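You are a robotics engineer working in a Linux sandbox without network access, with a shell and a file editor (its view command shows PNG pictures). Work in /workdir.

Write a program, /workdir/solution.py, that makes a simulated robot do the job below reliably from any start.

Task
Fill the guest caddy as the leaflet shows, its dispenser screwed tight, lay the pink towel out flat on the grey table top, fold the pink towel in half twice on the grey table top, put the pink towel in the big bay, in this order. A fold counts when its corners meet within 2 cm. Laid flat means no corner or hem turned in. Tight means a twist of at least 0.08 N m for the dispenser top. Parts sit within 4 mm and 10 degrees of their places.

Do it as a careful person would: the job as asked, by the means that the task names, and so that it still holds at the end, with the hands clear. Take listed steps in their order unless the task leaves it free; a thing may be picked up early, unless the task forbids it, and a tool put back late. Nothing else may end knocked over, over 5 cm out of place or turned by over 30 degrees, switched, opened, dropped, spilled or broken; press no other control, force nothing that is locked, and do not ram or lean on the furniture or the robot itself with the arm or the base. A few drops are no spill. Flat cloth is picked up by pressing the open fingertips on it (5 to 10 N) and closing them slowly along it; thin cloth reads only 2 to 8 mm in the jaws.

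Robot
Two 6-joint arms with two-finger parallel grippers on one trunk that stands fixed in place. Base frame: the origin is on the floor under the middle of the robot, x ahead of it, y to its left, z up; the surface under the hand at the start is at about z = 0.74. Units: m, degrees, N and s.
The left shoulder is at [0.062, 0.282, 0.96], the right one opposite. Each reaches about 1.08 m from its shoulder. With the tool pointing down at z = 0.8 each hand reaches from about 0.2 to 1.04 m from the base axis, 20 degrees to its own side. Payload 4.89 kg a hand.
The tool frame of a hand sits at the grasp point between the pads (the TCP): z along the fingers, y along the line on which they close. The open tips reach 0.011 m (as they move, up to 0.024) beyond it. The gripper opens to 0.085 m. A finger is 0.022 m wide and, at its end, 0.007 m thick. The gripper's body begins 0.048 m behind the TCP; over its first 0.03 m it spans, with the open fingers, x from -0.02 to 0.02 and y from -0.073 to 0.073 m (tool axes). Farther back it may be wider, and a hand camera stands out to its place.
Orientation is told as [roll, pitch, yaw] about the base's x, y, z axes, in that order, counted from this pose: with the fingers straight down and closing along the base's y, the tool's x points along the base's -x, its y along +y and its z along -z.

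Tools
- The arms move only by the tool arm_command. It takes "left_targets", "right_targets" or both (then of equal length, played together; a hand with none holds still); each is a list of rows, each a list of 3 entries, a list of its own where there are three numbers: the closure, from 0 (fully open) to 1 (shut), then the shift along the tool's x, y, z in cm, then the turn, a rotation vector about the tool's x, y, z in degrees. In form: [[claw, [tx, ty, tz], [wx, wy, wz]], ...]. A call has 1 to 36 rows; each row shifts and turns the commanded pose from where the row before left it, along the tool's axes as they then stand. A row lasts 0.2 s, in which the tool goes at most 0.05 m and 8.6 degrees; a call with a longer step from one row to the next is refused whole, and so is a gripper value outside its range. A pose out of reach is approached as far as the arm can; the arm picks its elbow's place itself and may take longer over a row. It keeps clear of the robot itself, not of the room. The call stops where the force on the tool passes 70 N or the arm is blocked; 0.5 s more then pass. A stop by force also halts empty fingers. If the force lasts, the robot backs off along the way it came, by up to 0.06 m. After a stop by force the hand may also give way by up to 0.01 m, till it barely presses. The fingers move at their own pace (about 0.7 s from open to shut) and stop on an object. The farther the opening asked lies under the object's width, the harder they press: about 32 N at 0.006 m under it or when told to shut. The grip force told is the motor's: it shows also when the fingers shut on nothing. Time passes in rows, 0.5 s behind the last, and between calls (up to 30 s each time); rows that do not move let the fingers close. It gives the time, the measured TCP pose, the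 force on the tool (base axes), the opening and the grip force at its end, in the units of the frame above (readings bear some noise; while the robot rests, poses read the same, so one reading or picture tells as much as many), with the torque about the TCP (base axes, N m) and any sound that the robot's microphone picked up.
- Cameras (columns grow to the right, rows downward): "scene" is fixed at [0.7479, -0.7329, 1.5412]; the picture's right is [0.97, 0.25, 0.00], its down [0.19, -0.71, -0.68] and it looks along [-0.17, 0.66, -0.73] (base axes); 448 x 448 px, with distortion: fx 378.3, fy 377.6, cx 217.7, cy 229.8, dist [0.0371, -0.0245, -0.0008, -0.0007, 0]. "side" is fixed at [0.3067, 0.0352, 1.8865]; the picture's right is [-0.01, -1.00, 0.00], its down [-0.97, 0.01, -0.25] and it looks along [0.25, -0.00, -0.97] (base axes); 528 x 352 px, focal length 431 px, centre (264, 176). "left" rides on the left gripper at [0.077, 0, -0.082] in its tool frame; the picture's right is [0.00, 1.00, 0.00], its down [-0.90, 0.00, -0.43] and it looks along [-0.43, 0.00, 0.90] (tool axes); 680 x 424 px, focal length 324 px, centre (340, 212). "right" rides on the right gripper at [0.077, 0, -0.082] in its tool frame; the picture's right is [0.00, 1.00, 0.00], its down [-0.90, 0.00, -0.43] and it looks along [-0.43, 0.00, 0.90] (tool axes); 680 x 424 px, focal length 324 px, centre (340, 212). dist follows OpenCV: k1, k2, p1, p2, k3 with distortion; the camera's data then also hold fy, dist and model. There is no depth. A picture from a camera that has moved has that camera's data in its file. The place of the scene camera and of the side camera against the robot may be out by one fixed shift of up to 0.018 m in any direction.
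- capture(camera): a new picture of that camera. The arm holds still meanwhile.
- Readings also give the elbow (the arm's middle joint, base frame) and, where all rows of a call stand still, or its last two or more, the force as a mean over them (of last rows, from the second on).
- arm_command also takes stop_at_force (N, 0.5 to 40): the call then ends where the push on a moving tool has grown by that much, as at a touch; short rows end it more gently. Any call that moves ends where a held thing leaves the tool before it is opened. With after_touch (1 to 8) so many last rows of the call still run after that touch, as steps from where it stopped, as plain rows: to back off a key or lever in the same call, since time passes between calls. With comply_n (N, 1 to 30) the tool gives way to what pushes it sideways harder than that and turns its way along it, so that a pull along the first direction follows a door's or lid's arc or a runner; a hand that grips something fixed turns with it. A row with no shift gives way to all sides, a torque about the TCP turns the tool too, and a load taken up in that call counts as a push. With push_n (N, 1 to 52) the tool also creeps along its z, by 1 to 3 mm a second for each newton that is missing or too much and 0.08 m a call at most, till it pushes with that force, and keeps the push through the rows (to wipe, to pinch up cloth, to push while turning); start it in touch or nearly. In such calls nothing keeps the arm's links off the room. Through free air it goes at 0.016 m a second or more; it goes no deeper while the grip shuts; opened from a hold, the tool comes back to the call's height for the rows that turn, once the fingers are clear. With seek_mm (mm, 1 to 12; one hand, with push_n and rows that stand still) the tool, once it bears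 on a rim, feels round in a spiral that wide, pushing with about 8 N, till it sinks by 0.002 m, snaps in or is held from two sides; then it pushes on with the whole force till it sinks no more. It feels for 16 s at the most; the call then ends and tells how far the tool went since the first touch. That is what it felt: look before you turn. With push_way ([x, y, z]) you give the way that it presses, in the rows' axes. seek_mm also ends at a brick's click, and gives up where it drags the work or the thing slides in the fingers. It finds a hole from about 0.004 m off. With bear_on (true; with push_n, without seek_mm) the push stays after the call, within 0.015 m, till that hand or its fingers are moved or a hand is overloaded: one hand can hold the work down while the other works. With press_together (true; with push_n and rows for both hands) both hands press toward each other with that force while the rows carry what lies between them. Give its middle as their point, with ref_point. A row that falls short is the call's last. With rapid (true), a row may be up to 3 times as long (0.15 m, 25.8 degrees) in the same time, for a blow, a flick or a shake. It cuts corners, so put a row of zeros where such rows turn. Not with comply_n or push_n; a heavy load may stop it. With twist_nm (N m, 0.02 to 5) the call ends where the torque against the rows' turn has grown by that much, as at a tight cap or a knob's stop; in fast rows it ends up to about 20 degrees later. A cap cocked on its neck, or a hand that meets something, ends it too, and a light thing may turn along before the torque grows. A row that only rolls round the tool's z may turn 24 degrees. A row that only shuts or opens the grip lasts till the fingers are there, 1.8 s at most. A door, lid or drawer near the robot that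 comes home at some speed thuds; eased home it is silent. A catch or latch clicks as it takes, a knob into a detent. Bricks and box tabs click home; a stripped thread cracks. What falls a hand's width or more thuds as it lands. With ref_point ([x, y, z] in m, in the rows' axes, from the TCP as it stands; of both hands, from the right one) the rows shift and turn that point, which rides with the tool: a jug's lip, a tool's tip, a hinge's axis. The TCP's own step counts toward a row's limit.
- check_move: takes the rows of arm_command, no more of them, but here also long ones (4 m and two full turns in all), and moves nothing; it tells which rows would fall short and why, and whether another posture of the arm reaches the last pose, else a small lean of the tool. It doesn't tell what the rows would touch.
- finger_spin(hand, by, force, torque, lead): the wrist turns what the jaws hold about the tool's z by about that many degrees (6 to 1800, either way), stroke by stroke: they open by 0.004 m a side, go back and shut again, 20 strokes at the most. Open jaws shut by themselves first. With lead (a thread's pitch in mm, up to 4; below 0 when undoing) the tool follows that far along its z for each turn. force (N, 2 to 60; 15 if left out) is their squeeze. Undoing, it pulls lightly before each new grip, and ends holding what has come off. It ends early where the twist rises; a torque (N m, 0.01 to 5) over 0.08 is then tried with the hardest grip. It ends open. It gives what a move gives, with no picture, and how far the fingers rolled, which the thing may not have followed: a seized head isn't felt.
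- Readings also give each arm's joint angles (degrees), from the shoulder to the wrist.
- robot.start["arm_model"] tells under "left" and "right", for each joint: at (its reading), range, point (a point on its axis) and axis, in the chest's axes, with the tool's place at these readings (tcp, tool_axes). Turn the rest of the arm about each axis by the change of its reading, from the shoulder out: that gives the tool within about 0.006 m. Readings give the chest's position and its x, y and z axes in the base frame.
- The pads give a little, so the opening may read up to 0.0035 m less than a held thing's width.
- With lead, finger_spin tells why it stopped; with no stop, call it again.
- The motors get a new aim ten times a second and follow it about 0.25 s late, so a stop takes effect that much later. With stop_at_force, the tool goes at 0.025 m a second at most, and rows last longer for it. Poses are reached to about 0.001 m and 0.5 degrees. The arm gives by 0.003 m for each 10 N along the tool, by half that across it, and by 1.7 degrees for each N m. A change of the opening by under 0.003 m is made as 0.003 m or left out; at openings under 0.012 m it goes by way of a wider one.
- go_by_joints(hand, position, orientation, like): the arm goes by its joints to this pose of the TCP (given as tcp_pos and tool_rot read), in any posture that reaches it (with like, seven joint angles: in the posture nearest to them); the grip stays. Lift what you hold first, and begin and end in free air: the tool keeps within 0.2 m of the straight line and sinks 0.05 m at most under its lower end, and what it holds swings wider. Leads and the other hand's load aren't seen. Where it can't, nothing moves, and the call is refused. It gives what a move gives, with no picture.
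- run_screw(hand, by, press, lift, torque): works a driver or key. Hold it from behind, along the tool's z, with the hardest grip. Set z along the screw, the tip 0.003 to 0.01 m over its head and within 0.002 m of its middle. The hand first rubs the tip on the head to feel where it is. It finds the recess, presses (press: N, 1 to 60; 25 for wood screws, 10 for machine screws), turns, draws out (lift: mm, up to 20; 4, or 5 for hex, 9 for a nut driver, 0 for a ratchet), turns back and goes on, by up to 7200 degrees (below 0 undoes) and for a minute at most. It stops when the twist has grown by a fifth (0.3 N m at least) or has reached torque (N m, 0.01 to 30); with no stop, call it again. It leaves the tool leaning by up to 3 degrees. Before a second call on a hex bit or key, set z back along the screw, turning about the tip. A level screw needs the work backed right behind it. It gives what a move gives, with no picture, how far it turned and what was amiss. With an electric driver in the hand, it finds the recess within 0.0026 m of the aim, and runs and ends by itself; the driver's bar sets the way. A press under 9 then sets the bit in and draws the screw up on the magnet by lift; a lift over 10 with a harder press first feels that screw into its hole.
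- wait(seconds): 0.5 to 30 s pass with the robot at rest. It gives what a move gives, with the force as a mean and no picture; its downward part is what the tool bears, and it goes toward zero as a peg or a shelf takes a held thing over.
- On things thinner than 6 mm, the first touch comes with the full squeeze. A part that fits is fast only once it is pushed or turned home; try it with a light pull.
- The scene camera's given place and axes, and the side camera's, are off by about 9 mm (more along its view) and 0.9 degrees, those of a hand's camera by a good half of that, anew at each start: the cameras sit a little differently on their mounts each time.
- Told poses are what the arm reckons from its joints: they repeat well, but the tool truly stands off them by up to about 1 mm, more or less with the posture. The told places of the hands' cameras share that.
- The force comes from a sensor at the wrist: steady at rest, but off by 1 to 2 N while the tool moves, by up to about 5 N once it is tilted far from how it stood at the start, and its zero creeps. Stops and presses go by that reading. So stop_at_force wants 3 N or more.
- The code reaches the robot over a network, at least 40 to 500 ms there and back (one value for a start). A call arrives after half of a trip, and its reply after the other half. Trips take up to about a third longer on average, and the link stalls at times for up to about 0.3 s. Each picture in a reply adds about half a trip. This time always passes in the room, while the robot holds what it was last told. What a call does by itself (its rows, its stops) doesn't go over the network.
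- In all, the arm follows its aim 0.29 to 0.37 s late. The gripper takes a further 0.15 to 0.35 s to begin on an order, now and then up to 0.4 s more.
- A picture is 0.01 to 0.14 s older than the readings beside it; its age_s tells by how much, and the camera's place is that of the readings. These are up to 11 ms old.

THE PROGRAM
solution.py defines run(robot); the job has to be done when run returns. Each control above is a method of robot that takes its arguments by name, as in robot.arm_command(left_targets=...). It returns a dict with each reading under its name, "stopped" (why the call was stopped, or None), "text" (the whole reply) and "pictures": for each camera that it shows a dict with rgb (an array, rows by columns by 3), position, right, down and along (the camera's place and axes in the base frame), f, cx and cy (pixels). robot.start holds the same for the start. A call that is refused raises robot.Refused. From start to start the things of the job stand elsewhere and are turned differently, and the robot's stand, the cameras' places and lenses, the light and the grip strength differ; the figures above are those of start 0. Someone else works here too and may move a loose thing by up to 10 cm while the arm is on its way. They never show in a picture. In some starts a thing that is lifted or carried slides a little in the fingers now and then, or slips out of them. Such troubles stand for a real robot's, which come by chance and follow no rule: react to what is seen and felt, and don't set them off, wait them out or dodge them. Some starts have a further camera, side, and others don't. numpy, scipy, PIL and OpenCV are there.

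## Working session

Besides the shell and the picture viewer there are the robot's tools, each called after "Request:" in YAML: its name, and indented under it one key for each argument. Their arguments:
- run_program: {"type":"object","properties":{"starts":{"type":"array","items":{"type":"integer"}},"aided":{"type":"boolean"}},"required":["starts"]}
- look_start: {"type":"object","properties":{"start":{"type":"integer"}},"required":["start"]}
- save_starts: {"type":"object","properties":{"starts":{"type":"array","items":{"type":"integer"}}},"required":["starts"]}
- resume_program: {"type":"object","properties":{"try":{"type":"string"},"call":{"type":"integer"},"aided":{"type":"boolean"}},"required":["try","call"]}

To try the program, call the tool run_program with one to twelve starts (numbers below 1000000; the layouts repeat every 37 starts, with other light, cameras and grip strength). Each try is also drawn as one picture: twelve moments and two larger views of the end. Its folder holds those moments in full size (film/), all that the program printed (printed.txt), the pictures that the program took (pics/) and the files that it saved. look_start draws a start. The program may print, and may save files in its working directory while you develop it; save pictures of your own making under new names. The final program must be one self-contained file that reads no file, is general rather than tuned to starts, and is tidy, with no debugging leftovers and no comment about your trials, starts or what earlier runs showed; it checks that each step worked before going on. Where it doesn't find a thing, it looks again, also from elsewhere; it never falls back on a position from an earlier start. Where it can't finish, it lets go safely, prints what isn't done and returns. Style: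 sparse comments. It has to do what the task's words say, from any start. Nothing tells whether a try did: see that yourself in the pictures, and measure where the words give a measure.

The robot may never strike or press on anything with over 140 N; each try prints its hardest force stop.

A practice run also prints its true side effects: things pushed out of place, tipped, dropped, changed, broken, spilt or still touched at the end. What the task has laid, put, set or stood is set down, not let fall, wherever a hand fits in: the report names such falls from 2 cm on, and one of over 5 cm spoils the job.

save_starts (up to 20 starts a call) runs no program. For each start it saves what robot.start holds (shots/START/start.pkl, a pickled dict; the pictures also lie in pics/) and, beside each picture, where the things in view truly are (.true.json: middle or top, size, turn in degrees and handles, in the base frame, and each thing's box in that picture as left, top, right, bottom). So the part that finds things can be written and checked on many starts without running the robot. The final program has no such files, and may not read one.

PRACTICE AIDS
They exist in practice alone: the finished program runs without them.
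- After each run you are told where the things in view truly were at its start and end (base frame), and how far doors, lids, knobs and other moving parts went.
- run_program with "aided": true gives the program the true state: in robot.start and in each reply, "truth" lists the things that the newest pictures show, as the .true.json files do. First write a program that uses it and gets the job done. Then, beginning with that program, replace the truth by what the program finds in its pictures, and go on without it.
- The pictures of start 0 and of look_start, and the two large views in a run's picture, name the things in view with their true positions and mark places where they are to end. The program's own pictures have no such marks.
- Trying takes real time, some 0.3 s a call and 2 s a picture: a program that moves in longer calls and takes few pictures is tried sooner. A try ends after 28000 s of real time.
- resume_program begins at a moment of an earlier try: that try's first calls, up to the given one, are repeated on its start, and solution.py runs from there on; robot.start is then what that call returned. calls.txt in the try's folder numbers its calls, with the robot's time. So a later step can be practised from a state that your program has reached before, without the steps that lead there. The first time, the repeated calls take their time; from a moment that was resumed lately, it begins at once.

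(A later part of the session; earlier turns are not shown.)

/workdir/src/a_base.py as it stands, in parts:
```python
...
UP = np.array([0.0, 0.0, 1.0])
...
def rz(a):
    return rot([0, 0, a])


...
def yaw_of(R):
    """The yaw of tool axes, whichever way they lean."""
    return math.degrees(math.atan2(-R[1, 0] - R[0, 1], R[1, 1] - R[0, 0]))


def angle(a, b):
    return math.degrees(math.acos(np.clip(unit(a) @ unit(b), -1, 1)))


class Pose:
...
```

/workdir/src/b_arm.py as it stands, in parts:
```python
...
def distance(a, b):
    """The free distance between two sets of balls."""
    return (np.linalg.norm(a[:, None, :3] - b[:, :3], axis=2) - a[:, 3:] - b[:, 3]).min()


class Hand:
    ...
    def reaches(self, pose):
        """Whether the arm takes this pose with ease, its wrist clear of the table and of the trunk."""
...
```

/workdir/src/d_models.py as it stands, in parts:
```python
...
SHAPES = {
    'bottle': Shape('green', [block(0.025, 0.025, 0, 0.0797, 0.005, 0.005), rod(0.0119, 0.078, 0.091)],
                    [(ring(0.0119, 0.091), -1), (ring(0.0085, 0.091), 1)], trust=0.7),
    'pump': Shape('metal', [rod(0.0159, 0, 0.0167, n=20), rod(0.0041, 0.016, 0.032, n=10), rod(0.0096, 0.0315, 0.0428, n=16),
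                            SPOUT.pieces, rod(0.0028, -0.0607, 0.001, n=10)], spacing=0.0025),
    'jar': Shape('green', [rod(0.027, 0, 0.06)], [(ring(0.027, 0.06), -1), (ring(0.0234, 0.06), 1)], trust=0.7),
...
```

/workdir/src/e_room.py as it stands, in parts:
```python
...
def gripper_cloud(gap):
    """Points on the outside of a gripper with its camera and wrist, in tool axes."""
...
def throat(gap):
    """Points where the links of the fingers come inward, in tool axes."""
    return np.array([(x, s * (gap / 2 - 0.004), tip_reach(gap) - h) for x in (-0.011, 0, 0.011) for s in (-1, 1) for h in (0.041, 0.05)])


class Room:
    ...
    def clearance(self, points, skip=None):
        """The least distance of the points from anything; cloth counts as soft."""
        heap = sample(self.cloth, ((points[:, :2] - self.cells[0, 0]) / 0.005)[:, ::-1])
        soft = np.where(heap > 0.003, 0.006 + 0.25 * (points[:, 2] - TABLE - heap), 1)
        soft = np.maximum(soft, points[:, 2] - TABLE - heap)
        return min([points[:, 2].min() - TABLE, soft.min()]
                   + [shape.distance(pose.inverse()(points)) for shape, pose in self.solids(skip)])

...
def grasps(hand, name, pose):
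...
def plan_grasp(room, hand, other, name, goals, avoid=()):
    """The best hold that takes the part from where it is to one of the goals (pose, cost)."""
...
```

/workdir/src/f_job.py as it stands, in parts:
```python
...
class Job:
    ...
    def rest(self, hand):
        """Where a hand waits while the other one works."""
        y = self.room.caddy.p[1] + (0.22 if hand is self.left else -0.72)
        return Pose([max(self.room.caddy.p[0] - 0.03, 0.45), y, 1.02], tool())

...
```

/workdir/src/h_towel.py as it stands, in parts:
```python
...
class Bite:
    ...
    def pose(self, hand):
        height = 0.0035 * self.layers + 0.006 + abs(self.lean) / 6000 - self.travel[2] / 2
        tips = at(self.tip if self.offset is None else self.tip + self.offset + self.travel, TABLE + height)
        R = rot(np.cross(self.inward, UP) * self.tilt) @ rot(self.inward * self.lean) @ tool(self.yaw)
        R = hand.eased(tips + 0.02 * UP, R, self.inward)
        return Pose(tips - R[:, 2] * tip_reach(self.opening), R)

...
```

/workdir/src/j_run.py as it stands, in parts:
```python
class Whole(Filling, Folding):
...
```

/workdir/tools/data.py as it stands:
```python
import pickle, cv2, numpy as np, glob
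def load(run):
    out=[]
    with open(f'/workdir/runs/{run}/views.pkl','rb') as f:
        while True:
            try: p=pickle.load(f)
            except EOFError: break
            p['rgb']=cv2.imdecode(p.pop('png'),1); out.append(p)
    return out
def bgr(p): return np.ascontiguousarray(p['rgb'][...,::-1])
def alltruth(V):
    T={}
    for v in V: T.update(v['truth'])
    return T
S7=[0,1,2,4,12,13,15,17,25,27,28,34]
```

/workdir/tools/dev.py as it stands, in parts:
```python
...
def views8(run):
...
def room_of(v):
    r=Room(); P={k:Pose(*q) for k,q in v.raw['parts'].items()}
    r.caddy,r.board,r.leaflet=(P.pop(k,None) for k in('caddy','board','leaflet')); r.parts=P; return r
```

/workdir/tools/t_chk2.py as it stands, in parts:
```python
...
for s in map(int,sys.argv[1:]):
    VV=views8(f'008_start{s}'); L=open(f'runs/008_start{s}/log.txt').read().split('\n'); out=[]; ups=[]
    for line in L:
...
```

```bash
cd /workdir; grep -n -E "twist|regrip|^ *[0-9]+     " runs/028_start{0,5,9,14}/log.txt | cut -c1-260 | sed 's#runs/028_start##; s#/log.txt##' | grep -v regrip | head -70
```

```text
0:85: 152 twist l off [-0.9 -0.6 -1.9] yaw -159 F [-0.8,-0.1,2.9] gap 31.7 
0:86: 152     257.200 [-0.13,-0.03,0.01] -161.200
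0:88: 162 twist l off [-0.6 -0.8 -1.8] yaw -158 F [-2.4,-0.9,2.1] gap 31.7 
0:89: 162     436.900 [-0.05,0.06,0.01] -161.000
0:91: 176 twist l off [ 0.1 -0.4 -1.2] yaw -159 F [-0.3,-2.0,2.8] gap 31.7 
0:92: 176     617.300 [-0.09,0.03,0.02] -161.500
0:94: 187 twist l off [ 0.3 -0.6 -1.1] yaw -72 F [-1.7,-0.6,-0.6] gap 31.9 stopped in row 20 (left hand): the torque grew by the amount asked; the commanded pose is now the measured one
0:95: 187     711.100 [-0.02,-0.14,-0.09] -74.900
0:97: 187     {'name': 'dispenser top', 'centre': [0.59, 0.319, 0.817], 'size': [0.032, 0.048, 0.105], 'yaw': -164.0, 'tilt': 0, 'foot_top_z': [0.765, 0.87]} {'name': 'square dispenser bottle', 'centre': [0.592, 0.311, 0.792], 'size': [0.
5:82: 155 twist l off [-0.6 -0.2 -2.5] yaw -159 F [-1.8,0.3,2.0] gap 31.7 
5:83: 155     253.400 [-0.01,-0.05,0.02] -166.800
5:85: 165 twist l off [-0.4 -0.1 -1.7] yaw -159 F [-0.6,0.0,1.7] gap 31.7 
5:86: 165     433.100 [0.01,0.0,0.02] -166.300
5:88: 180 twist l off [-0.3 -0.2 -1.1] yaw -159 F [-1.1,0.1,4.0] gap 31.7 
5:89: 180     613.100 [-0.04,0.06,0.02] -166.700
5:91: 192 twist l off [ 0.1  0.2 -0.6] yaw -81 F [-0.1,0.8,-0.3] gap 31.7 stopped in row 22 (left hand): the torque grew by the amount asked; the commanded pose is now the measured one
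5:92: 192     715.500 [-0.1,-0.03,-0.05] -89.000
5:94: 192     {'name': 'dispenser top', 'centre': [0.634, 0.368, 0.817], 'size': [0.032, 0.048, 0.105], 'yaw': -142.0, 'tilt': 0, 'foot_top_z': [0.765, 0.87]} {'name': 'square dispenser bottle', 'centre': [0.639, 0.362, 0.791], 'size': [0
9:100: 183 twist l off [-0.5 -0.1 -3. ] yaw -167 F [-1.2,1.1,3.7] gap 31.5 
9:101: 183     247.800 [0.16,0.11,0.02] -170.000
9:103: 193 twist l off [-0.4 -0.  -1.4] yaw -167 F [-1.9,-0.7,3.2] gap 31.5 
9:104: 193     427.900 [-0.04,0.07,0.01] -170.100
9:106: 208 twist l off [-0.7 -0.2 -1.6] yaw -167 F [-1.2,0.1,3.3] gap 31.5 
9:107: 208     608.000 [-0.01,-0.05,0.02] -170.100
9:109: 219 twist l off [-0.3 -0.4 -0.5] yaw -94 F [0.7,0.0,0.5] gap 31.8 stopped in row 22 (left hand): the torque grew by the amount asked; the commanded pose is now the measured one
9:110: 219     714.900 [0.05,0.1,-0.04] -96.800
9:112: 219     {'name': 'dispenser top', 'centre': [0.49, 0.318, 0.817], 'size': [0.032, 0.048, 0.105], 'yaw': 175.0, 'tilt': 0, 'foot_top_z': [0.765, 0.87]} {'name': 'square dispenser bottle', 'centre': [0.489, 0.31, 0.791], 'size': [0.0
14:79: 168 twist l off [-0.3 -0.2 -6. ] yaw -164 F [-0.2,-3.3,2.9] gap 32.1 
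14:80: 168     258.300 [-0.21,0.07,0.0] -167.600
14:82: 180 twist l off [-0.3 -1.1 -1.4] yaw -164 F [-0.5,-1.8,2.6] gap 32.1 
14:83: 180     438.400 [-0.15,0.0,0.01] -167.300
14:85: 196 twist l off [-0.2 -1.4 -1.1] yaw -164 F [-0.4,-2.2,3.3] gap 32.1 
14:86: 196     618.500 [-0.12,-0.01,0.01] -167.300
14:88: 211 twist l off [-0.2 -1.7 -1.1] yaw -138 F [-0.1,-1.3,0.3] gap 32.1 stopped in row 32 (left hand): the torque grew by the amount asked; the commanded pose is now the measured one
14:89: 211     773.200 [-0.03,-0.07,-0.03] -141.800
14:91: 211     {'name': 'dispenser top', 'centre': [0.495, 0.319, 0.818], 'size': [0.032, 0.048, 0.105], 'yaw': 143.0, 'tilt': 1, 'foot_top_z': [0.765, 0.871]} {'name': 'square dispenser bottle', 'centre': [0.49, 0.312, 0.792], 'size': [0
```

```bash
cd /workdir; sed -n 1,140p runs/028_start3/log.txt | cut -c1-190 | grep -v " pic "
```

```text
   0 3 {'collar': 'peck', 'fast': 480, 'slow': 5, 'limit': 680, 'recess': 0.016, 'squares': 2, 'sq': -25, 'bay': -45, 'f1': {'open': 0.047, 'bias': 0.001, 'drag': 0.04, 'low': 0.004, 'aside'
  10 survey [0.445,0.28,0.74] -0.046 0.842 [0.445,-0.349,0.74] 0.836 [0.68,0.033,0.74] [[3.1, -0.6, -0.8], [3.4, 2.6, -4.3]]
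  10 search lid 0.806 err [ 0.7  0.5 -1.1] tilt 1/0
  10 search soap 0.839 err [-0.8  3.1  4.7] tilt 1/0
  10 search jar 0.777 err [-1.   0.1  2.1] tilt 3/0
  10 search holder 0.716 err [-0.3  2.5 -0.6] tilt 1/0
  10 search bottle 0.595 err [2.7 0.1 0.9] tilt 4/4
  10 search pump 0.523 err [ 2.9 -3.6  0.2] tilt 98/103
  25 nudge l [0.445,0.348,0.766] yaw 90 F [-0.9,-4.4,2.3] gap 85.1 
  33 find caddy [-0.009,-0.48,-0.0] 0.031 0.841 err [-0.3  0.3 -0.4] tilt 0/0
  36 refit bottle 1 0.721 err [0.1 1.3 1. ] tilt 3/4
  36 plan bottle right 0.342 w 0.050 0.066 yaw -27 lean 3 goal tilt 0
  39 refit bottle 2 0.590 err [0.2 1.5 0.3] tilt 3/4
  43 down r off [ 0.7 -0.3  0.4] yaw -28 F [0.2,0.5,0.4] gap 66.3 
  45 shut r [0.474,-0.17,0.806] yaw -28 F [-0.0,0.3,1.3] gap 50.0 
  46 lifted r [0.474,-0.17,0.83] yaw -28 F [0.6,-0.1,-1.6] gap 50.0 
  49 in hand bottle 0.365 [1.215,0.045,0.879] [-0.0,-1.0,0.0] err [-1.4 -0.2  6.6] tilt 1/1
  49 caddy [1.399,1.628] -0.645 0.738 119 err [1.1 1.9 0.3] tilt 0/0
  52 lower r off [ 0.8 -0.7  6.6] yaw -0 F [0.2,-0.5,0.7] gap 50.0 stopped in row 7 (right hand): the force on the tool changed by as much as was asked; the commanded pose now lies on the ro
  52 plan bottle left 0.019 w 0.050 0.066 yaw 0 lean 0 goal tilt 0
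  58 refit bottle 1 0.627 err [-0.1  0.6  0.5] tilt 0/0
  58 plan bottle left 0.018 w 0.050 0.066 yaw 0 lean 0 goal tilt 0
  60 refit bottle 2 0.648 err [-0.2  0.7  0.5] tilt 0/0
  65 down l off [0.7 0.5 0.4] yaw 0 F [-0.4,0.6,0.2] gap 66.3 
  67 shut l [0.448,0.256,0.81] yaw 0 F [-0.2,0.0,2.1] gap 50.0 
  68 lifted l [0.447,0.256,0.834] yaw 0 F [-0.4,0.2,-1.8] gap 50.0 
  70 in hand bottle 0.362 [1.224,0.031,0.193] [-0.0,0.3,-0.0] err [-0.4  0.3  3.6] tilt 0/1
  70 caddy [0.539,1.643] 0.069 0.771 86 err [ 0.2  2.  -0.3] tilt 0/0
  73 lower l off [-0.1  0.2 10.4] yaw -0 F [0.5,-0.5,-2.4] gap 50.0 stopped in row 8 (left hand): the force on the tool changed by as much as was asked; the commanded pose now lies on the ro
  75 lower l off [-0.6  0.7 11.5] yaw -0 F [-0.3,0.2,-1.8] gap 50.0 stopped in row 4 (left hand): the force on the tool changed by as much as was asked; the commanded pose now lies on the ro
  77 lower l off [-0.7 -0.6 10.2] yaw 0 F [0.1,0.3,-2.0] gap 50.0 stopped in row 4 (left hand): the force on the tool changed by as much as was asked; the commanded pose now lies on the row'
  80 lower l off [-0.  -0.3  3.5] yaw -0 F [-0.2,0.2,-1.6] gap 50.0 stopped in row 7 (left hand): the force on the tool changed by as much as was asked; the commanded pose now lies on the ro
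  84 caddy [-0.125,-1.741] -0.032 0.724 166 err [ 0.1  0.2 -0.3] tilt 0/0
  84 refit bottle 1 0.668 err [-0.3  0.7  4. ] tilt 1/0
  84 seated? bottle [0.7,2.4,3.5] 0.840 0.407 {'name': 'square dispenser bottle', 'centre': [0.54, 0.413, 0.791], 'size': [0.05, 0.05, 0.091], 'yaw': 90.0, 'tilt': 0, 'foot_top_z': [0.746, 0
  90 refit pump 2 0.516 err [ 1.6 -1.4 -3.8] tilt 87/103
  90 plan pump right 5.305 w 0.032 0.048 yaw 20 lean 12 goal tilt 103
  94 refit pump 3 0.614 err [1.7 1.3 3.4] tilt 105/103
  97 down r off [-0.2 -0.3  0.6] yaw 23 F [0.4,0.2,1.0] gap 48.1 
  99 shut r [0.591,-0.241,0.78] yaw 23 F [0.6,0.1,1.1] gap 31.2 
 100 lifted r [0.591,-0.241,0.805] yaw 23 F [-0.4,0.3,-0.1] gap 31.2 
 104 in hand pump 0.519 [1.055,0.189,0.77] [0.0,0.8,-0.3] err [ 0.2 -1.1  2. ] tilt 102/100
 104 caddy [1.531,-0.537] -0.427 0.654 122 err [ 1.6 -0.4  0.4] tilt 0/0
 107 lower r off [ 0.6 -0.4  2.8] yaw -88 F [0.1,0.0,1.6] gap 31.2 stopped in row 10 (right hand): the force on the tool changed by as much as was asked; the commanded pose now lies on the r
 114 caddy [0.187,1.202] -0.094 0.792 254 err [ 0.3  1.4 -0.3] tilt 0/0
 114 refit pump 1 0.636 err [-0.   1.1  1.6] tilt 103/103
 114 FAILED pump no way to take it
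 117 caddy [-0.268,-0.014] -0.131 0.795 259 err [ 0.   1.4 -0.3] tilt 0/0
 117 refit pump 1 0.639 err [-0.1  0.5  0.3] tilt 103/103
 117 FAILED pump no way to take it
 123 find caddy [-0.117,-1.074,-0.001] 0.066 0.792 err [-0.1  0.3 -0.4] tilt 0/0
 126 caddy [0.015,0.829] -0.076 0.770 256 err [-0.1  1.2 -0.3] tilt 0/0
 126 refit pump 1 0.620 err [-0.2  0.4  0.4] tilt 103/103
 126 FAILED pump no way to take it
 130 caddy [0.174,0.155] -0.093 0.794 255 err [ 0.1  1.3 -0.3] tilt 0/0
 130 refit pump 1 0.616 err [-0.1  0.6  0.4] tilt 103/103
 130 FAILED pump no way to take it
 135 find caddy [-0.45,-0.757,-0.0] -0.002 0.803 err [-0.4  0.6 -0.3] tilt 0/0
 138 caddy [0.321,0.949] -0.091 0.781 255 err [-0.   1.5 -0.3] tilt 0/0
 138 refit pump 1 0.638 err [-0.2  1.3  2.8] tilt 103/103
 138 FAILED pump no way to take it
 142 caddy [0.163,-0.224] -0.011 0.801 257 err [ 0.1  1.3 -0.3] tilt 0/0
 142 refit pump 1 0.638 err [-0.   0.6  0.2] tilt 103/103
 142 FAILED pump no way to take it
 147 find caddy [-0.313,-0.775,-0.0] -0.011 0.793 err [-0.2  0.5 -0.4] tilt 0/0
 150 caddy [0.319,0.803] -0.114 0.781 253 err [ 0.1  1.3 -0.3] tilt 0/0
 150 refit pump 1 0.654 err [-0.1  1.   1.6] tilt 103/103
 150 FAILED pump no way to take it
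 154 caddy [0.127,-0.041] -0.082 0.796 257 err [ 0.3  1.3 -0.3] tilt 0/0
 154 refit pump 1 0.640 err [0.1 0.4 0.3] tilt 103/103
 154 FAILED pump no way to take it
 160 find caddy [-0.57,-0.985,-0.0] 0.067 0.786 err [-0.3  0.3 -0.3] tilt 0/0
 162 caddy [0.361,0.67] -0.083 0.781 254 err [ 0.   1.  -0.3] tilt 0/0
 162 refit pump 1 0.646 err [0.1 0.3 0.2] tilt 103/103
 162 FAILED pump no way to take it
 166 caddy [0.018,0.179] -0.096 0.790 255 err [ 0.1  1.1 -0.3] tilt 0/0
 166 refit pump 1 0.671 err [0.1 0.4 0.2] tilt 103/103
 166 FAILED pump no way to take it
 172 find caddy [-0.055,-0.501,-0.0] -0.033 0.804 err [ 0.   0.6 -0.3] tilt 0/0
 175 caddy [0.184,0.55] -0.104 0.796 254 err [ 0.2  1.2 -0.3] tilt 0/0
 175 refit pump 1 0.644 err [ 0.4  0.4 -0.5] tilt 103/103
 175 FAILED pump no way to take it
 175 CRASH Traceback (most recent call last):
  File "solution.py", line 2095, in _install
    if NOW[0] < 560: real(self, name)
                     ~~~~^^^^^^^^^^^^
  File "solution.py", line 1184, in install
    raise Failed(f'the {name} could not be fitted')
<run_path>.Failed: the pump could not be fitted

 179 refit jar 1 0.781 err [0.3 1.1 0.2] tilt 0/0
 179 plan jar right 0.049 w 0.054 0.070 yaw 1 lean 0 goal tilt 0
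 181 refit jar 2 0.806 err [0.7 1.5 0.4] tilt 0/0
 184 down r off [-0.4 -0.6  0.4] yaw 1 F [0.0,0.6,0.2] gap 69.9 
 187 shut r [0.45,-0.394,0.798] yaw 1 F [-0.0,0.1,0.6] gap 53.2 
 188 lifted r [0.45,-0.393,0.823] yaw 1 F [0.1,-0.3,-1.1] gap 53.2 
```

```bash
cd /workdir; for s in 0 5 9 12 14 15 16 17 21 33; do echo "== $s $(head -1 runs/028_start$s/log.txt | cut -c1-30)"; grep -E "seated\? pump" runs/028_start$s/log.txt | sed -E "s/\{'name.*'centre': (\[[^]]*\]).*'yaw': ([-0-9.]*), 'tilt': ([0-9]*).*/\1 yaw \2 tilt \3/" ; grep -B1 -E "^ *[0-9]+     \{'name': 'dispenser top'" runs/028_start$s/log.txt >/dev/null; grep -A1 "twist l.*stopped" runs/028_start$s/log.txt | grep -v twist; done; cat src/d_models.py
```

```text
== 0    0 0 {'collar': 'seek', 'fas
 137 seated? pump [0.266,0.128,-0.113] 1.703 0 [0.589, 0.319, 0.823] yaw -173.0 tilt 0
 193 seated? pump [0.856,0.292,-0.621] 2.599 0 [0.589, 0.319, 0.817] yaw -164.0 tilt 0
 187     711.100 [-0.02,-0.14,-0.09] -74.900
== 5    0 5 {'collar': 'drop', 'fas
 140 seated? pump [1.398,-0.549,-0.19] 2.790 0 [0.634, 0.368, 0.823] yaw -150.0 tilt 0
 198 seated? pump [2.89,0.269,-0.107] 4.761 0 [0.635, 0.368, 0.817] yaw -142.0 tilt 0
 192     715.500 [-0.1,-0.03,-0.05] -89.000
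== 9    0 9 {'collar': 'seek', 'fas
 168 seated? pump [-0.394,0.289,-0.091] 1.672 0 [0.489, 0.318, 0.823] yaw 170.0 tilt 0
 226 seated? pump [1.033,0.554,-0.468] 3.942 0 [0.49, 0.318, 0.817] yaw 175.0 tilt 0
 219     714.900 [0.05,0.1,-0.04] -96.800
== 12    0 12 {'collar': 'peck', 'fa
 366 seated? pump [1.173,0.966,0.268] 0.835 0 [0.486, 0.366, 0.823] yaw -157.0 tilt 0
 427 seated? pump [-0.242,1.078,-0.473] 0.545 0 [0.485, 0.366, 0.817] yaw -149.0 tilt 0
 420     711.700 [0.04,-0.02,-0.05] -75.800
== 14    0 14 {'collar': 'drop', 'fa
 152 seated? pump [1.589,0.575,0.153] 1.544 0 [0.491, 0.322, 0.827] yaw -172.0 tilt 13
 219 seated? pump [2.611,-0.654,-0.202] 2.833 0 [0.495, 0.318, 0.817] yaw 143.0 tilt 0
 211     773.200 [-0.03,-0.07,-0.03] -141.800
== 15    0 15 {'collar': 'seek', 'fa
 165 seated? pump [-0.009,0.189,0.096] 0.257 0 [0.687, 0.37, 0.823] yaw -170.0 tilt 0
 224 seated? pump [-0.395,0.872,-0.672] 2.045 0 [0.686, 0.37, 0.817] yaw -159.0 tilt 0
 218     709.900 [0.01,0.0,-0.06] -80.900
== 16    0 16 {'collar': 'peck', 'fa
 146 seated? pump [0.584,-1.989,0.161] 1.081 0 [0.532, 0.315, 0.823] yaw -111.0 tilt 0
 209 seated? pump [0.933,-0.077,-0.557] 2.356 0 [0.533, 0.315, 0.817] yaw -105.0 tilt 0
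 204     713.700 [0.01,0.04,-0.02] -18.500
== 17    0 17 {'collar': 'drop', 'fa
 174 seated? pump [0.417,0.041,0.384] 0.984 0 [0.591, 0.317, 0.823] yaw 170.0 tilt 0
 234 seated? pump [0.827,-0.45,0.235] 1.668 0 [0.589, 0.317, 0.817] yaw 177.0 tilt 0
 227     712.900 [0.09,0.09,-0.04] -95.800
== 21    0 21 {'collar': 'seek', 'fa
 158 seated? pump [-0.546,-0.292,0.251] 0.979 0 [0.585, 0.318, 0.823] yaw -163.0 tilt 0
 221 seated? pump [-0.551,-0.067,-0.979] 0.531 0 [0.585, 0.318, 0.817] yaw -159.0 tilt 0
 214     715.700 [0.1,0.17,-0.06] -72.400
== 33    0 33 {'collar': 'drop', 'fa
 158 seated? pump [-0.197,-0.113,-0.057] 0.291 0 [0.688, 0.37, 0.823] yaw -175.0 tilt 0
 214 seated? pump [-0.029,0.483,-0.523] 0.826 0 [0.688, 0.37, 0.817] yaw -162.0 tilt 0
 208     707.300 [-0.23,-0.1,-0.1] -77.900


# Models stand on z = 0 with their long side along x. The pump's z = 0 is its collar's lower edge, x its spout.
WELL_Y, FLOOR = 0.0967, 0.006
WELL_X = {'bottle': 0.0944, 'jar': 0.0141, 'holder': -0.0769}
BAY_Y = -0.0442


def block(hx, hy, low, high, r=0.0, bevel=0.0, y=0.0):
    levels = [(low, bevel), (low + 0.3 * bevel, 0.3 * bevel), (low + bevel, 0),
              (high - bevel, 0), (high - 0.3 * bevel, 0.3 * bevel), (high, bevel)]
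    return [frame(hx - d, hy - d, z, r and max(r - d, 0.0005), y=y) for z, d in (levels if bevel else levels[::5])]


def rod(radius, low, high, x=0.0, y=0.0, n=28):
    return [ring(radius, z, x, y, n) for z in (low, high)]


CADDY = Shape('wood', [block(0.13, 0.0958, 0, 0.0293, y=-0.0442), block(0.13, 0.046, 0, 0.0153, y=0.094)],
              [(frame(0.1235, 0.0893, 0.0293, y=-0.0442), 0),
               (frame(0.0265, 0.0265, 0.0153, x=WELL_X['bottle'], y=WELL_Y), 0),
               (ring(0.0285, 0.0153, WELL_X['jar'], WELL_Y), 0),
               (frame(0.0435, 0.0295, 0.0153, x=WELL_X['holder'], y=WELL_Y), 0)], 0.008)
WALLS = Shape('wood', [block(0.13, 0.046, 0, 0.0153, y=0.094), block(0.13, 0.14, 0, FLOOR)]
              + [block(0.13, 0.0035, 0, 0.0293, y=y) for y in (-0.1365, 0.0481)]
              + [[p + (x, 0, 0) for p in block(0.0035, 0.0958, 0, 0.0293, y=-0.0442)] for x in (-0.1265, 0.1265)])
EASEL = Shape('metal', [[np.array([(x, y, z) for y in (-0.21, 0.21) for x, z in ((0, 0), (0.153, 0.265), (0.2, 0))])]])
BOARD = Shape('board', [block(0.16, 0.085, 0, 0.0085)], spacing=0.006)
POST = Shape('board', [rod(0.011, 0, 0.085, 0.1, 0.045, 12)])
SPOUT = Shape('metal', [[p @ rot([0, 90, 0]).T + [0, 0, 0.0377] for p in rod(0.0031, 0.009, 0.032, n=10)]], spacing=0.0015)
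SHAPES = {
    'bottle': Shape('green', [block(0.025, 0.025, 0, 0.0797, 0.005, 0.005), rod(0.0119, 0.078, 0.091)],
                    [(ring(0.0119, 0.091), -1), (ring(0.0085, 0.091), 1)], trust=0.7),
    'pump': Shape('metal', [rod(0.0159, 0, 0.0167, n=20), rod(0.0041, 0.016, 0.032, n=10), rod(0.0096, 0.0315, 0.0428, n=16),
                            SPOUT.pieces, rod(0.0028, -0.0607, 0.001, n=10)], spacing=0.0025),
    'jar': Shape('green', [rod(0.027, 0, 0.06)], [(ring(0.027, 0.06), -1), (ring(0.0234, 0.06), 1)], trust=0.7),
    'lid': Shape('wood', [rod(0.0269, 0.0074, 0.0134), rod(0.0073, 0.0124, 0.029, n=16), rod(0.022, 0, 0.008)],
                 [(ring(0.025, 0.0134), 0), (ring(0.0058, 0.029), 0)]),
    'holder': Shape('green', [block(0.0418, 0.0278, 0, 0.022, 0.0074)], [(frame(0.0388, 0.0248, 0.022, 0.0045), 1)]),
    'soap': Shape('yellow', [block(0.0353, 0.0214, 0, 0.03, 0.006, 0.005)]),
}
# The ways a part may lie: its turn from upright, and the yaw after which it looks the same.
RESTS = {
    'bottle': [((0, 0, 0), 90), ((0, 90, 0), 360)],
    'pump': [((103, 0, 0), 360), ((-103, 0, 0), 360)],
    'jar': [((0, 0, 0), 1), ((0, 90, 0), 360)],
    'lid': [((0, 0, 0), 1)],
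    'holder': [((0, 0, 0), 180)],
    'soap': [((0, 0, 0), 180), ((90, 0, 0), 180)],
}
```

```bash
cd /workdir; cat tools/dev.py | head -70; cat src/d_search.py
```

```text
import sys; sys.path.insert(0,'/workdir/tools')
from data import *; from mont import montage; import time
import glob as _g, os; os.chdir('/workdir')
for _file in sorted(_g.glob("/workdir/src/[a-w]_*.py")): exec(compile(open(_file).read(),_file,"exec"))
def mkviews(V,mounts=None):
    mounts=mounts or {s:{'fix':Pose([0,0,0]),'known':False} for s in('left','right')}
    out=[]
    for p in V:
        if 'tool' not in p: continue
        v=View(p,mounts[p['cam']],Pose(p['tool'][0],p['tool'][1]),p['tool'][2]); v.raw=p; v.tag=p['tag']; v.cam=p['cam']; out.append(v)
    return out,mounts
def draw(v,items,s=2,centre=None,r=90,matches=False):
    im=bgr(v.raw).copy(); im[v.clear==0]=im[v.clear==0]//2+np.uint8([60,0,0])
    im=cv2.resize(im,None,fx=s,fy=s,interpolation=cv2.INTER_CUBIC)
    for sh,po in items:
        P,uv,n,k=sh.edges(v,po)
        for u,kk in zip(uv,k): cv2.circle(im,tuple(((u+0.5)*s*8-4).astype(int)),8,(0,0,255) if kk==2 else (255,0,0),-1,cv2.LINE_AA,3)
    if centre is not None:
        u=(v.project(centre)+.5)*s; im=cv2.getRectSubPix(im,(2*r*s,2*r*s),(float(u[0]),float(u[1])))
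    return im
def fitdims(make,d0,cases,reaches=(3,2,2),free=None):
    """cases: list of (pose, views); make(d)->Shape; estimates dims with poses fixed"""
    d=np.array(d0,float)
    for reach in reaches:
        sh=make(d); Js=[];rs=[];ws=[]
        alts=[make(d+0.0002*e) for e in np.eye(len(d))]
        for po,views in cases:
            for v in views:
                m=match_edges(sh,po,v,reach)
                if not m: continue
                P,uv,n,k=sh.edges(v,po); J=[]
                for a in alts:
                    P2,uv2,n2,k2=a.edges(v,po)
                    if len(P2)==0: J.append(np.zeros(len(P))); continue
                    D=np.linalg.norm(P[:,None]-P2[None],axis=2)+(k[:,None]!=k2[None])*1+(n@n2.T<0.95)*1; j=D.argmin(1)
                    J.append(np.clip(((uv2[j]-uv)*(n+n2[j])/2).sum(1)*(D.min(1)<sh.spacing),-1,1))
                Js.append(np.array(J).T); rs.append(m[4]); ws.append(m[3])
        J=np.vstack(Js); r=np.concatenate(rs); w0=np.concatenate(ws); dx=np.zeros(len(d))
        for _ in range(6):
            w=w0/(1+((r-J@dx)/(0.4*reach))**2)**2
            dx=np.linalg.solve(J.T@(J*w[:,None])+0.05*np.eye(len(d)),J.T@(w*r))
        d=d+dx*0.0002
    return d
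def cal7(s,tags=None):
    MM=pickle.load(open('/workdir/v/mounts7.pkl','rb'))[s]
    M={k:{'fix':Pose(m[0],m[1]),'known':True,'grey':m[2]} for k,m in MM.items()}
    raw=load(f'007_start{s}'); T=alltruth(raw)
    return mkviews([p for p in raw if tags is None or p['tag'] in tags],M)[0],T
NAMES={'bottle':'square dispenser bottle','jar':'round guest jar','lid':'wooden jar lid','holder':'oblong soap holder','soap':'yellow guest soap','pump':'dispenser top','board':'guest set board'}

def views8(run):
    out=[]; M={}
    for p in load(run):
        m={'fix':Pose(p['fix'][0],p['fix'][1]),'known':True}
        if p['fix'][2] is not None: m['grey']=p['fix'][2]
        M[p['cam']]=M.get(p['cam']) or m
        if norm(p['fix'][0])>0 and norm(M[p['cam']]['fix'].p)==0: M[p['cam']]['fix']=m['fix']
        out.append(p)
    return mkviews(out,M)[0]
def room_of(v):
    r=Room(); P={k:Pose(*q) for k,q in v.raw['parts'].items()}
    r.caddy,r.board,r.leaflet=(P.pop(k,None) for k in('caddy','board','leaflet')); r.parts=P; return r

MIDDLE = {'bottle': 0.045, 'pump': 0.012, 'jar': 0.03, 'lid': 0.012, 'holder': 0.011, 'soap': 0.015}


def lattice(low, high, step):
    xs, ys = (np.arange(a, b + 1e-9, step) for a, b in zip(low, high))
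    return np.dstack(np.meshgrid(xs, ys, indexing='ij'))


def colour_map(views, colour, cells, z):
    """The mean share of a colour that the views show at these places on the level z."""
    points = np.dstack([cells, np.full(cells.shape[:2], z)])
    total, weight = 0, 0.3
    for v in views:
        uv = v.project(points)
        w = sample(v.clear, uv) * ((v.eye[2] - z) / np.linalg.norm(points - v.eye, axis=2)) ** 4
        total, weight = total + w * sample(v.colour(colour), uv), weight + w
    return np.float32(total / weight)


def peaks(heat, cells, apart, least, most):
    heat, found = heat.copy(), []
    while len(found) < most and heat.max() > least:
        found.append(cells[np.unravel_index(heat.argmax(), heat.shape)])
        heat[np.linalg.norm(cells - found[-1], axis=2) < apart] = 0
    return found


def best_views(views, p, n):
    """The views that show the place p and its surroundings best."""
    around = p + np.vstack([ring(0.04, n=8), ring(0.015, 0.03, n=4)])
    rated = [(v.sees(around).mean() ** 2 * unit(v.eye - p)[2] / norm(v.eye - p), k) for k, v in enumerate(views)]
    return [views[k] for rate, k in sorted(rated, reverse=True)[:n] if rate > 0.3]


def slide(shape, pose, views, shifts):
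    """How well the model's edges and colour fit the pictures at each of these shifts."""
    total, count = np.zeros(len(shifts)), 30
    middle = pose(shape.middle)
    for v in views:
        _, uv, normals, kinds = shape.edges(v, pose)
        moves = v.project(middle + shifts) - v.project(middle)
        width, height = v.size
        base = np.rint(moves) @ [1, width]

        def look(image, places, layer=0):
            index = (np.rint(places) @ [1, width] + layer * width * height)[None] + base[:, None]
            return image.take(index.astype(int), mode='clip').sum(axis=1)

        facing = np.rint(np.arctan2(normals[:, 1], normals[:, 0]) * 8 / np.pi) % 8
        uv_out, out = uv[kinds == 2], 3 * normals[kinds == 2]
        colour = v.colour(shape.colour)
        total += look(v.ridges(), uv, facing) + 0.5 * (look(colour, uv_out - out) - look(colour, uv_out + out))
        count += len(uv)
    return total / count


def guesses(name, spot, views, span=0.027):
    """Likely poses of a part near a spot, with their scores."""
    shape, found = SHAPES[name], []
    shifts = lattice((-span, -span), (span, span), 0.003).reshape(-1, 2) @ np.eye(2, 3)
    for turn, period in RESTS[name]:
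        best = (0, None)
        for yaw in range(0, period, 10):
            R = rz(yaw) @ rot(turn)
            z = TABLE + 0.004 - (shape.points @ R[2]).min()
            pose = Pose(at(spot - R[:2, 2] * MIDDLE[name], z), R)
            scores = slide(shape, pose, views, shifts)
            if scores.max() > best[0]:
                best = (scores.max(), Pose(pose.p + shifts[scores.argmax()], R))
        if best[1]:
            found.append(best)
    return found


def find_slab(views, shape, low, high):
    """The rough pose of the caddy or the board, from its colour."""
    cells = lattice(low, high, 0.005)
    share = colour_map(views, shape.colour, cells, TABLE + 0.7 * shape.high[2])
    best = (0.3, None)
    for yaw in range(-24, 25, 3):
        beyond = (np.abs(lattice((-0.22, -0.22), (0.22, 0.22), 0.005) @ rz(yaw)[:2, :2]) - shape.high[:2]).max(axis=2)
        inside, outside = (beyond < 0) & (beyond > -0.05), (beyond > 0) & (beyond < 0.025)
        heat = cv2.filter2D(share, -1, inside / inside.sum() - outside / outside.sum(), borderType=cv2.BORDER_CONSTANT)
        if heat.max() > best[0]:
            best = (heat.max(), Pose(at(cells[np.unravel_index(heat.argmax(), heat.shape)], TABLE), rz(yaw)))
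    return best[1]


def find_leaflet(views, low, high):
    """The middle of the leaflet's foot, from the bright margin along its foot and sides."""
    feet = lattice(low, high, 0.006).reshape(-1, 2) @ np.eye(2, 3) + TABLE * UP
    slope = vec(0.5, 0, 0.866)
    edge = [(vec(0, y, 0), slope * 0.005, vec(-0.006, 0, 0)) for y in np.linspace(-0.19, 0.19, 12)]
    edge += [(slope * d + (0, s * 0.21, 0), vec(0, -s * 0.005, 0), vec(0, s * 0.007, 0))
             for s in (-1, 1) for d in (0.02, 0.05, 0.08, 0.11)]
    pairs = np.array([(p + inward, p + outward) for p, inward, outward in edge])
    best = (0.25, None)
    for yaw in np.arange(-21, 22, 3):
        total, count = 0, 8
        for v in views:
            uv = v.project(feet[:, None, None] + pairs @ rz(yaw).T)
            light, seen = sample(v.light, uv), sample(v.clear, uv).min(axis=2)
            pale = sample(v.saturation, uv[:, :, 0]) < 0.15
            total = total + (seen * pale * ramp(light[..., 0] - light[..., 1], 0.02, 0.15)).sum(axis=1)
            count = count + 0.5 * seen.sum(axis=1) + 3
        scores = total / count
        if scores.max() > best[0]:
            best = (scores.max(), Pose(feet[scores.argmax()] - 0.005 * heading(yaw), rz(yaw)))
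    return best[1]


def fit_leaning(pose, views, others):
    """Fit the lying pump, which leans in many ways, from several first poses."""
    shape, across = SHAPES['pump'], unit(np.cross(UP, pose.R[:, 2]))
    starts = [Pose(pose.p, rot(across * a) @ pose.R @ rz(b)) for a, b in ((0, 0), (-14, 0), (16, 0), (0, 20), (0, -20))]
    fits = [fit(shape, q, views, (7, 5, 4, 3, 2), (0.008, 0.008, 0.004, 8, 8, 10), others) for q in starts]
    return max(fits, key=lambda q: support(shape, q, views, others))


def fit_standing(pose, views, others):
    """Fit the upright pump, whichever way its spout points."""
    shape, loose = SHAPES['pump'], (0.003, 0.003, 0.002, 3, 3, 8)
    pose = fit(shape, pose, views, (8, 5, 3), loose, others)
    turned = [Pose(pose.p, pose.R @ rz(a)) for a in range(0, 360, 4)]
    pose = max(turned, key=lambda q: support(SPOUT, q, views) + 0.08 * (q is turned[0]))
    return fit(shape, pose, views, (4, 3, 2), loose, others)


def fit_resting(name, pose, views, level, others):
    """Fit a part on the assumption that it rests on a level surface."""
    shape = SHAPES[name]
    for reaches in ((8, 6, 4), (3, 2)):
        if name == 'pump':
            R = rot(unit(np.cross(UP, pose.R[:, 2])) * (102.7 - pose.tilt)) @ pose.R
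            low = (shape.pieces[0] @ R[2]).min()
            axes, loose = np.c_[unit(at(R[:, 2], 0)), unit(np.cross(UP, R[:, 2])), UP], (0.005, 0.005, 0.0005, 2, 0.7, 6)
            R = max((R @ rz(a) for a in range(-24, 25, 8)), key=lambda Q: support(shape, Pose(pose.p, Q), views[-1:]))
        else:
            k = np.abs(pose.R[2]).argmax()
            axis = pose.R[:, k] * np.sign(pose.R[2, k])
            R = rot(unit(np.cross(axis, UP)) * angle(axis, UP)) @ pose.R
            low = (shape.points @ R[2]).min()
            axes, loose = np.eye(3), (0.005, 0.005, 0.0005, 0.3, 0.3, 6)
        p = pose(0, 0, MIDDLE[name]) - R[:, 2] * MIDDLE[name]
        pose = fit(shape, Pose(at(p, level - low), R), views, reaches, loose, others, axes)
    return pose


def fit_held(name, pose, view):
    """Fit a part in the jaws, where it may have slid or swung."""
    shape, hand = SHAPES[name], view.hand
    pads, across = hand(0, 0, 0.012), hand.R[:, 1]
    starts = [pose] + [pose + d * unit(across * across[2] - UP) for d in (0.007, 0.014)]
    starts += [Pose(pads, rot(across * a)) @ (pose + -pads) for a in (12, -12)]
    fits = [fit(shape, q, [view], (10, 6, 4, 2), (0.003, 0.0005, 0.002, 0.7, 4, 0.7), axes=hand.R) for q in starts]
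    return max(fits, key=lambda q: support(shape, q, [view]) + 0.07 * (q is fits[0]))
```

```bash
cd /workdir; ls runs/028_start0 runs/028_start0/film | head -40; cat runs/028_start0/printed.txt; grep -n -E "caddy|nudge" runs/028_start5/log.txt | cut -c1-150 | head -40
```

```text
runs/028_start0:
calls.txt
film
film.png
log.txt
pics
printed.txt
solution.py
start.pkl
views.pkl

runs/028_start0/film:
00_0s.png
01_38s.png
02_86s.png
03_126s.png
04_187s.png
05_250s.png
06_389s.png
07_475s.png
08_517s.png
09_557s.png
10_631s.png
11_668s.png
17:  26 nudge l [0.544,0.297,0.766] yaw 90 F [-1.5,-4.5,0.3] gap 85.3 
20:  33 find caddy [-0.124,0.123,0.0] 0.156 0.891 err [-0.9 -0.3 -0.3] tilt 0/0
31:  50 caddy [0.207,-0.642] -0.209 0.713 119 err [-0.7 -1.   0.1] tilt 0/0
41:  70 caddy [0.156,0.645] 0.317 0.793 88 err [-0.7  0.4 -0.3] tilt 0/0
44:  78 caddy [-0.039,-0.992] 0.137 0.850 170 err [-0.8 -0.6 -0.3] tilt 0/0
58: 100 caddy [0.817,-0.703] -0.185 0.775 70 err [ 0.1 -1.3 -0.7] tilt 0/0
61: 110 caddy [0.335,0.664] 0.124 0.856 255 err [-0.4  0.  -0.3] tilt 0/0
74: 128 caddy [0.0,0.0] 0.124 0.000 None err [-0.4  0.  -0.3] tilt 0/0
78: 140 caddy [-0.538,-0.494] 0.260 0.840 187 err [-1.  -0.5 -0.3] tilt 0/0
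94: 192     {'name': 'dispenser top', 'centre': [0.634, 0.368, 0.817], 'size': [0.032, 0.048, 0.105], 'yaw': -142.0, 'tilt': 0, 'foot_top_z': [0.765, 
96: 198 caddy [0.46,-0.49] 0.200 0.822 187 err [-0.5 -0.9 -0.3] tilt 0/0
109: 214 caddy [0.015,-0.066] -0.280 0.725 103 err [-0.5 -1.1 -0.3] tilt 0/0
119: 234 caddy [0.295,0.839] 0.086 0.685 62 err [-0.2 -0.1 -0.3] tilt 0/0
122: 241 caddy [-0.136,-0.345] 0.128 0.813 174 err [-0.3 -0.5 -0.3] tilt 0/0
135: 256 caddy [-0.19,-0.496] -0.373 0.712 91 err [-0.5 -1.  -0. ] tilt 0/0
145: 274 caddy [0.02,0.193] 0.062 0.775 105 err [-0.3 -0.3 -0.3] tilt 0/0
149: 282 caddy [-0.146,-0.598] 0.215 0.859 251 err [-0.5 -0.9 -0.3] tilt 0/0
162: 298 caddy [0.331,0.169] -0.187 0.663 64 err [-0.1 -0.7  0.1] tilt 0/0
172: 317 caddy [0.476,0.759] 0.177 0.733 64 err [ 0.  -0.1 -0.3] tilt 0/0
175: 325 caddy [-0.495,-0.133] 0.115 0.749 177 err [-0.5 -0.2 -0.3] tilt 0/0
188: 340 caddy [0.744,-0.398] -0.237 0.689 71 err [ 0.3 -0.7 -0. ] tilt 0/0
198: 359 caddy [0.72,0.842] 0.092 0.674 83 err [ 0.2  0.6 -0.3] tilt 0/0
202: 367 caddy [-0.42,-0.809] 0.238 0.765 184 err [-0.2 -0.2 -0.3] tilt 0/0
205: 375 nudge r [0.544,-0.335,0.755] yaw 90 F [-0.3,4.2,0.9] gap 85.3 
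```

```bash
cd /workdir; cat > tools/t3.py <<'E'
from dev import *
import pickle
class Rb: pass
def job_of(run,tag):
    st=pickle.load(open(f'runs/{run}/start.pkl','rb')); rb=Rb(); rb.start=st
    global keep_start
    keep_start=lambda r:None
    J=Whole(rb); Vs=views8(run); v=[v for v in Vs if v.tag==tag][0]; J.room=room_of(v); return J,Vs
if __name__=='__main__':
    J,Vs=job_of('028_start3',int(sys.argv[1]))
    room=J.room; hand=J.left; name='pump'; pose=room.parts[name]; home=room.goal(name)
    print(pose.p,pose.R.round(2),home.p,room.caddy.p)
    goals=[(Pose(home.p,rz(a)),0) for a in range(0,360,45)]
    for g in sorted(grasps(hand,name,pose),key=lambda g:g.cost):
        start=pose@g.hold
        if g.width<0.03: continue
        opts=[]
        for goal,_ in goals:
            end=goal@g.hold
            lean=angle(end.R[:,2],-UP)
            if lean<60: opts.append((round(goal.yaw),round(lean),hand.reaches(end),hand.reaches(end+0.08*UP)))
        if opts:
            cl=room.clearance(start(gripper_cloud(g.width+.009)),name)
            print('%.2f'%g.cost,round(yaw_of(start.R)),round(angle(start.R[:,2],-UP)),start.R[:,2].round(2),hand.reaches(start),hand.reaches(start+.1*UP),'%.4f'%cl,[o[0] for o in opts if o[2] and o[3]],opts[0][1])
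E
cp log.txt /tmp/ 2>/dev/null; grep -n " pic " runs/028_start3/log.txt | sed -n 20,30p; cd tools; python t3.py 24
```

```text
57:  94 pic 19 r
62: 104 pic 20 r
66: 114 pic 21 l
70: 117 pic 22 l
74: 121 pic 23 l
75: 123 pic 24 l
77: 126 pic 25 l
81: 130 pic 26 l
85: 133 pic 27 l
86: 135 pic 28 l
88: 138 pic 29 l
[0.41296335 0.27142168 0.76512696] [[-0.98 -0.22  0.03]
 [-0.02  0.22  0.98]
 [-0.22  0.95 -0.22]] [0.54027641 0.4132896  0.831     ] [0.44501197 0.31540934 0.74000048]
1.61 -91 48 [-0.05 -0.74 -0.67] True True -0.0015 [0, 45, 135, 180, -135, -90, -45] 55
1.92 89 48 [-0.05 -0.74 -0.67] True True 0.0027 [0, 45, 90, 135, 180, -135, -45] 55
2.03 -94 49 [ 0.16 -0.74 -0.65] True True -0.0066 [0, 45, 90, 135, 180, -135, -90, -45] 55
2.11 -91 48 [-0.05 -0.74 -0.67] True True -0.0042 [0, 45, 135, 180, -135, -90, -45] 55
2.14 -88 50 [-0.26 -0.72 -0.64] True True -0.0066 [0, 45, 90, 135, 180, -135, -90, -45] 55
2.28 86 49 [ 0.16 -0.74 -0.65] True True -0.0021 [0, 45, 90, 135, 180, -135, -45] 55
2.42 89 48 [-0.05 -0.74 -0.67] True True 0.0053 [0, 45, 90, 135, 180, -135, -45] 55
2.51 92 50 [-0.26 -0.72 -0.64] True True -0.0027 [0, 45, 90, 135, 180, -135, -45] 55
2.53 -94 49 [ 0.16 -0.74 -0.65] True True -0.0061 [0, 45, 90, 135, 180, -135, -90, -45] 55
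2.64 -88 50 [-0.26 -0.72 -0.64] True True -0.0041 [0, 45, 90, 135, 180, -135, -90, -45] 55
2.64 -97 53 [ 0.37 -0.71 -0.6 ] False False -0.0083 [0, 45, 90, 135, 180, -135, -90, -45] 56
2.70 -85 55 [-0.46 -0.68 -0.57] True True -0.0091 [0, 45, 90, 135, 180, -135, -90, -45] 57
2.78 86 49 [ 0.16 -0.74 -0.65] True True 0.0005 [0, 45, 90, 135, 180, -135, -45] 55
2.82 83 53 [ 0.37 -0.71 -0.6 ] False False -0.0028 [0, 45, 90, 135, 180, -135, -90] 56
3.01 92 50 [-0.26 -0.72 -0.64] True True -0.0012 [0, 45, 90, 135, 180, -135, -45] 55
3.14 95 55 [-0.46 -0.68 -0.57] True True -0.0031 [0, 45, 90, 135, 180, -90, -45] 57
3.14 -97 53 [ 0.37 -0.71 -0.6 ] False False -0.0060 [0, 45, 90, 135, 180, -135, -90, -45] 56
3.20 -85 55 [-0.46 -0.68 -0.57] True True -0.0068 [0, 45, 90, 135, 180, -135, -90, -45] 57
3.32 83 53 [ 0.37 -0.71 -0.6 ] False False -0.0025 [0, 45, 90, 135, 180, -135, -90] 56
3.64 95 55 [-0.46 -0.68 -0.57] True True -0.0027 [0, 45, 90, 135, 180, -90, -45] 57
```

```bash
cd /workdir; cat >> tools/t3.py <<'E'
    print('----')
    for g in sorted(grasps(hand,name,pose),key=lambda g:g.cost)[:400]:
        start=pose@g.hold; end=home@g.hold
        if angle(end.R[:,2],-UP)>60 or g.width<0.03 or g.cost>2.6: continue
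        shape=SHAPES[name]
        out=[]
        for spare in (0.016,0.009):
            cloud=gripper_cloud(g.width+spare)
            out+=[shape.distance(g.hold(cloud)),room.clearance(start(cloud),name),room.clearance(start(gripper_cloud(g.width)),name)]
        print('%.2f'%g.cost,round(yaw_of(start.R)),(np.array(out)*1000).round(1),'thr %.1f'%(1000*shape.distance(g.hold(throat(g.width)))),'end',[round(1000*room.clearance((Pose(home.p,rz(a))@g.hold)(gripper_cloud(g.width)),name),1) for a in range(0,360,45)])
    print(room.parts['bottle'].p, plan_grasp(room,hand,J.rest(J.right).p,name,goals))
E
cd tools; python t3.py 24 | sed -n '/----/,$p'
```

```text
----
1.61 -91 [ 8.  -1.5 -1.5  4.6 -1.5 -1.5] thr 12.9 end [np.float64(-4.3), np.float64(-4.2), np.float64(-4.3), np.float64(-4.4), np.float64(-4.3), np.float64(-4.1), np.float64(-4.3), np.float64(-4.4)]
1.92 89 [8.  3.4 2.3 4.6 2.7 2.3] thr 12.9 end [np.float64(-4.3), np.float64(-4.2), np.float64(-4.3), np.float64(-4.4), np.float64(-4.3), np.float64(-4.1), np.float64(-4.3), np.float64(-4.4)]
2.03 -94 [ 8.  -6.6 -6.6  4.7 -6.6 -6.6] thr 13.1 end [np.float64(-4.3), np.float64(-4.2), np.float64(-4.3), np.float64(-4.5), np.float64(-4.3), np.float64(-4.2), np.float64(-4.2), np.float64(-4.4)]
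2.11 -91 [ 8.  -4.2 -4.2  4.6 -4.2 -4.2] thr 15.7 end [np.float64(-2.0), np.float64(-1.8), np.float64(-2.0), np.float64(-2.1), np.float64(-2.0), np.float64(-1.9), np.float64(-2.0), np.float64(-2.1)]
2.14 -88 [ 8.1 -6.6 -6.6  4.6 -6.6 -6.6] thr 12.8 end [np.float64(-4.3), np.float64(-4.2), np.float64(-4.4), np.float64(-4.3), np.float64(-4.2), np.float64(-4.2), np.float64(-4.4), np.float64(-4.3)]
2.28 86 [ 8.  -2.1 -1.7  4.7 -2.1 -1.7] thr 13.1 end [np.float64(-4.3), np.float64(-4.2), np.float64(-4.3), np.float64(-4.5), np.float64(-4.3), np.float64(-4.2), np.float64(-4.2), np.float64(-4.4)]
2.42 89 [8.  6.  5.  4.6 5.3 5. ] thr 15.7 end [np.float64(-2.0), np.float64(-1.8), np.float64(-2.0), np.float64(-2.1), np.float64(-2.0), np.float64(-1.9), np.float64(-2.0), np.float64(-2.1)]
2.51 92 [ 8.1 -2.9 -3.   4.6 -2.7 -3. ] thr 12.8 end [np.float64(-4.3), np.float64(-4.2), np.float64(-4.4), np.float64(-4.3), np.float64(-4.2), np.float64(-4.2), np.float64(-4.4), np.float64(-4.3)]
2.53 -94 [ 8.1 -6.1 -6.1  4.7 -6.1 -6.1] thr 16.0 end [np.float64(-2.0), np.float64(-1.9), np.float64(-1.9), np.float64(-2.2), np.float64(-2.0), np.float64(-1.9), np.float64(-2.0), np.float64(-2.2)]
[0.54027641 0.4132896  0.74953563] None
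```

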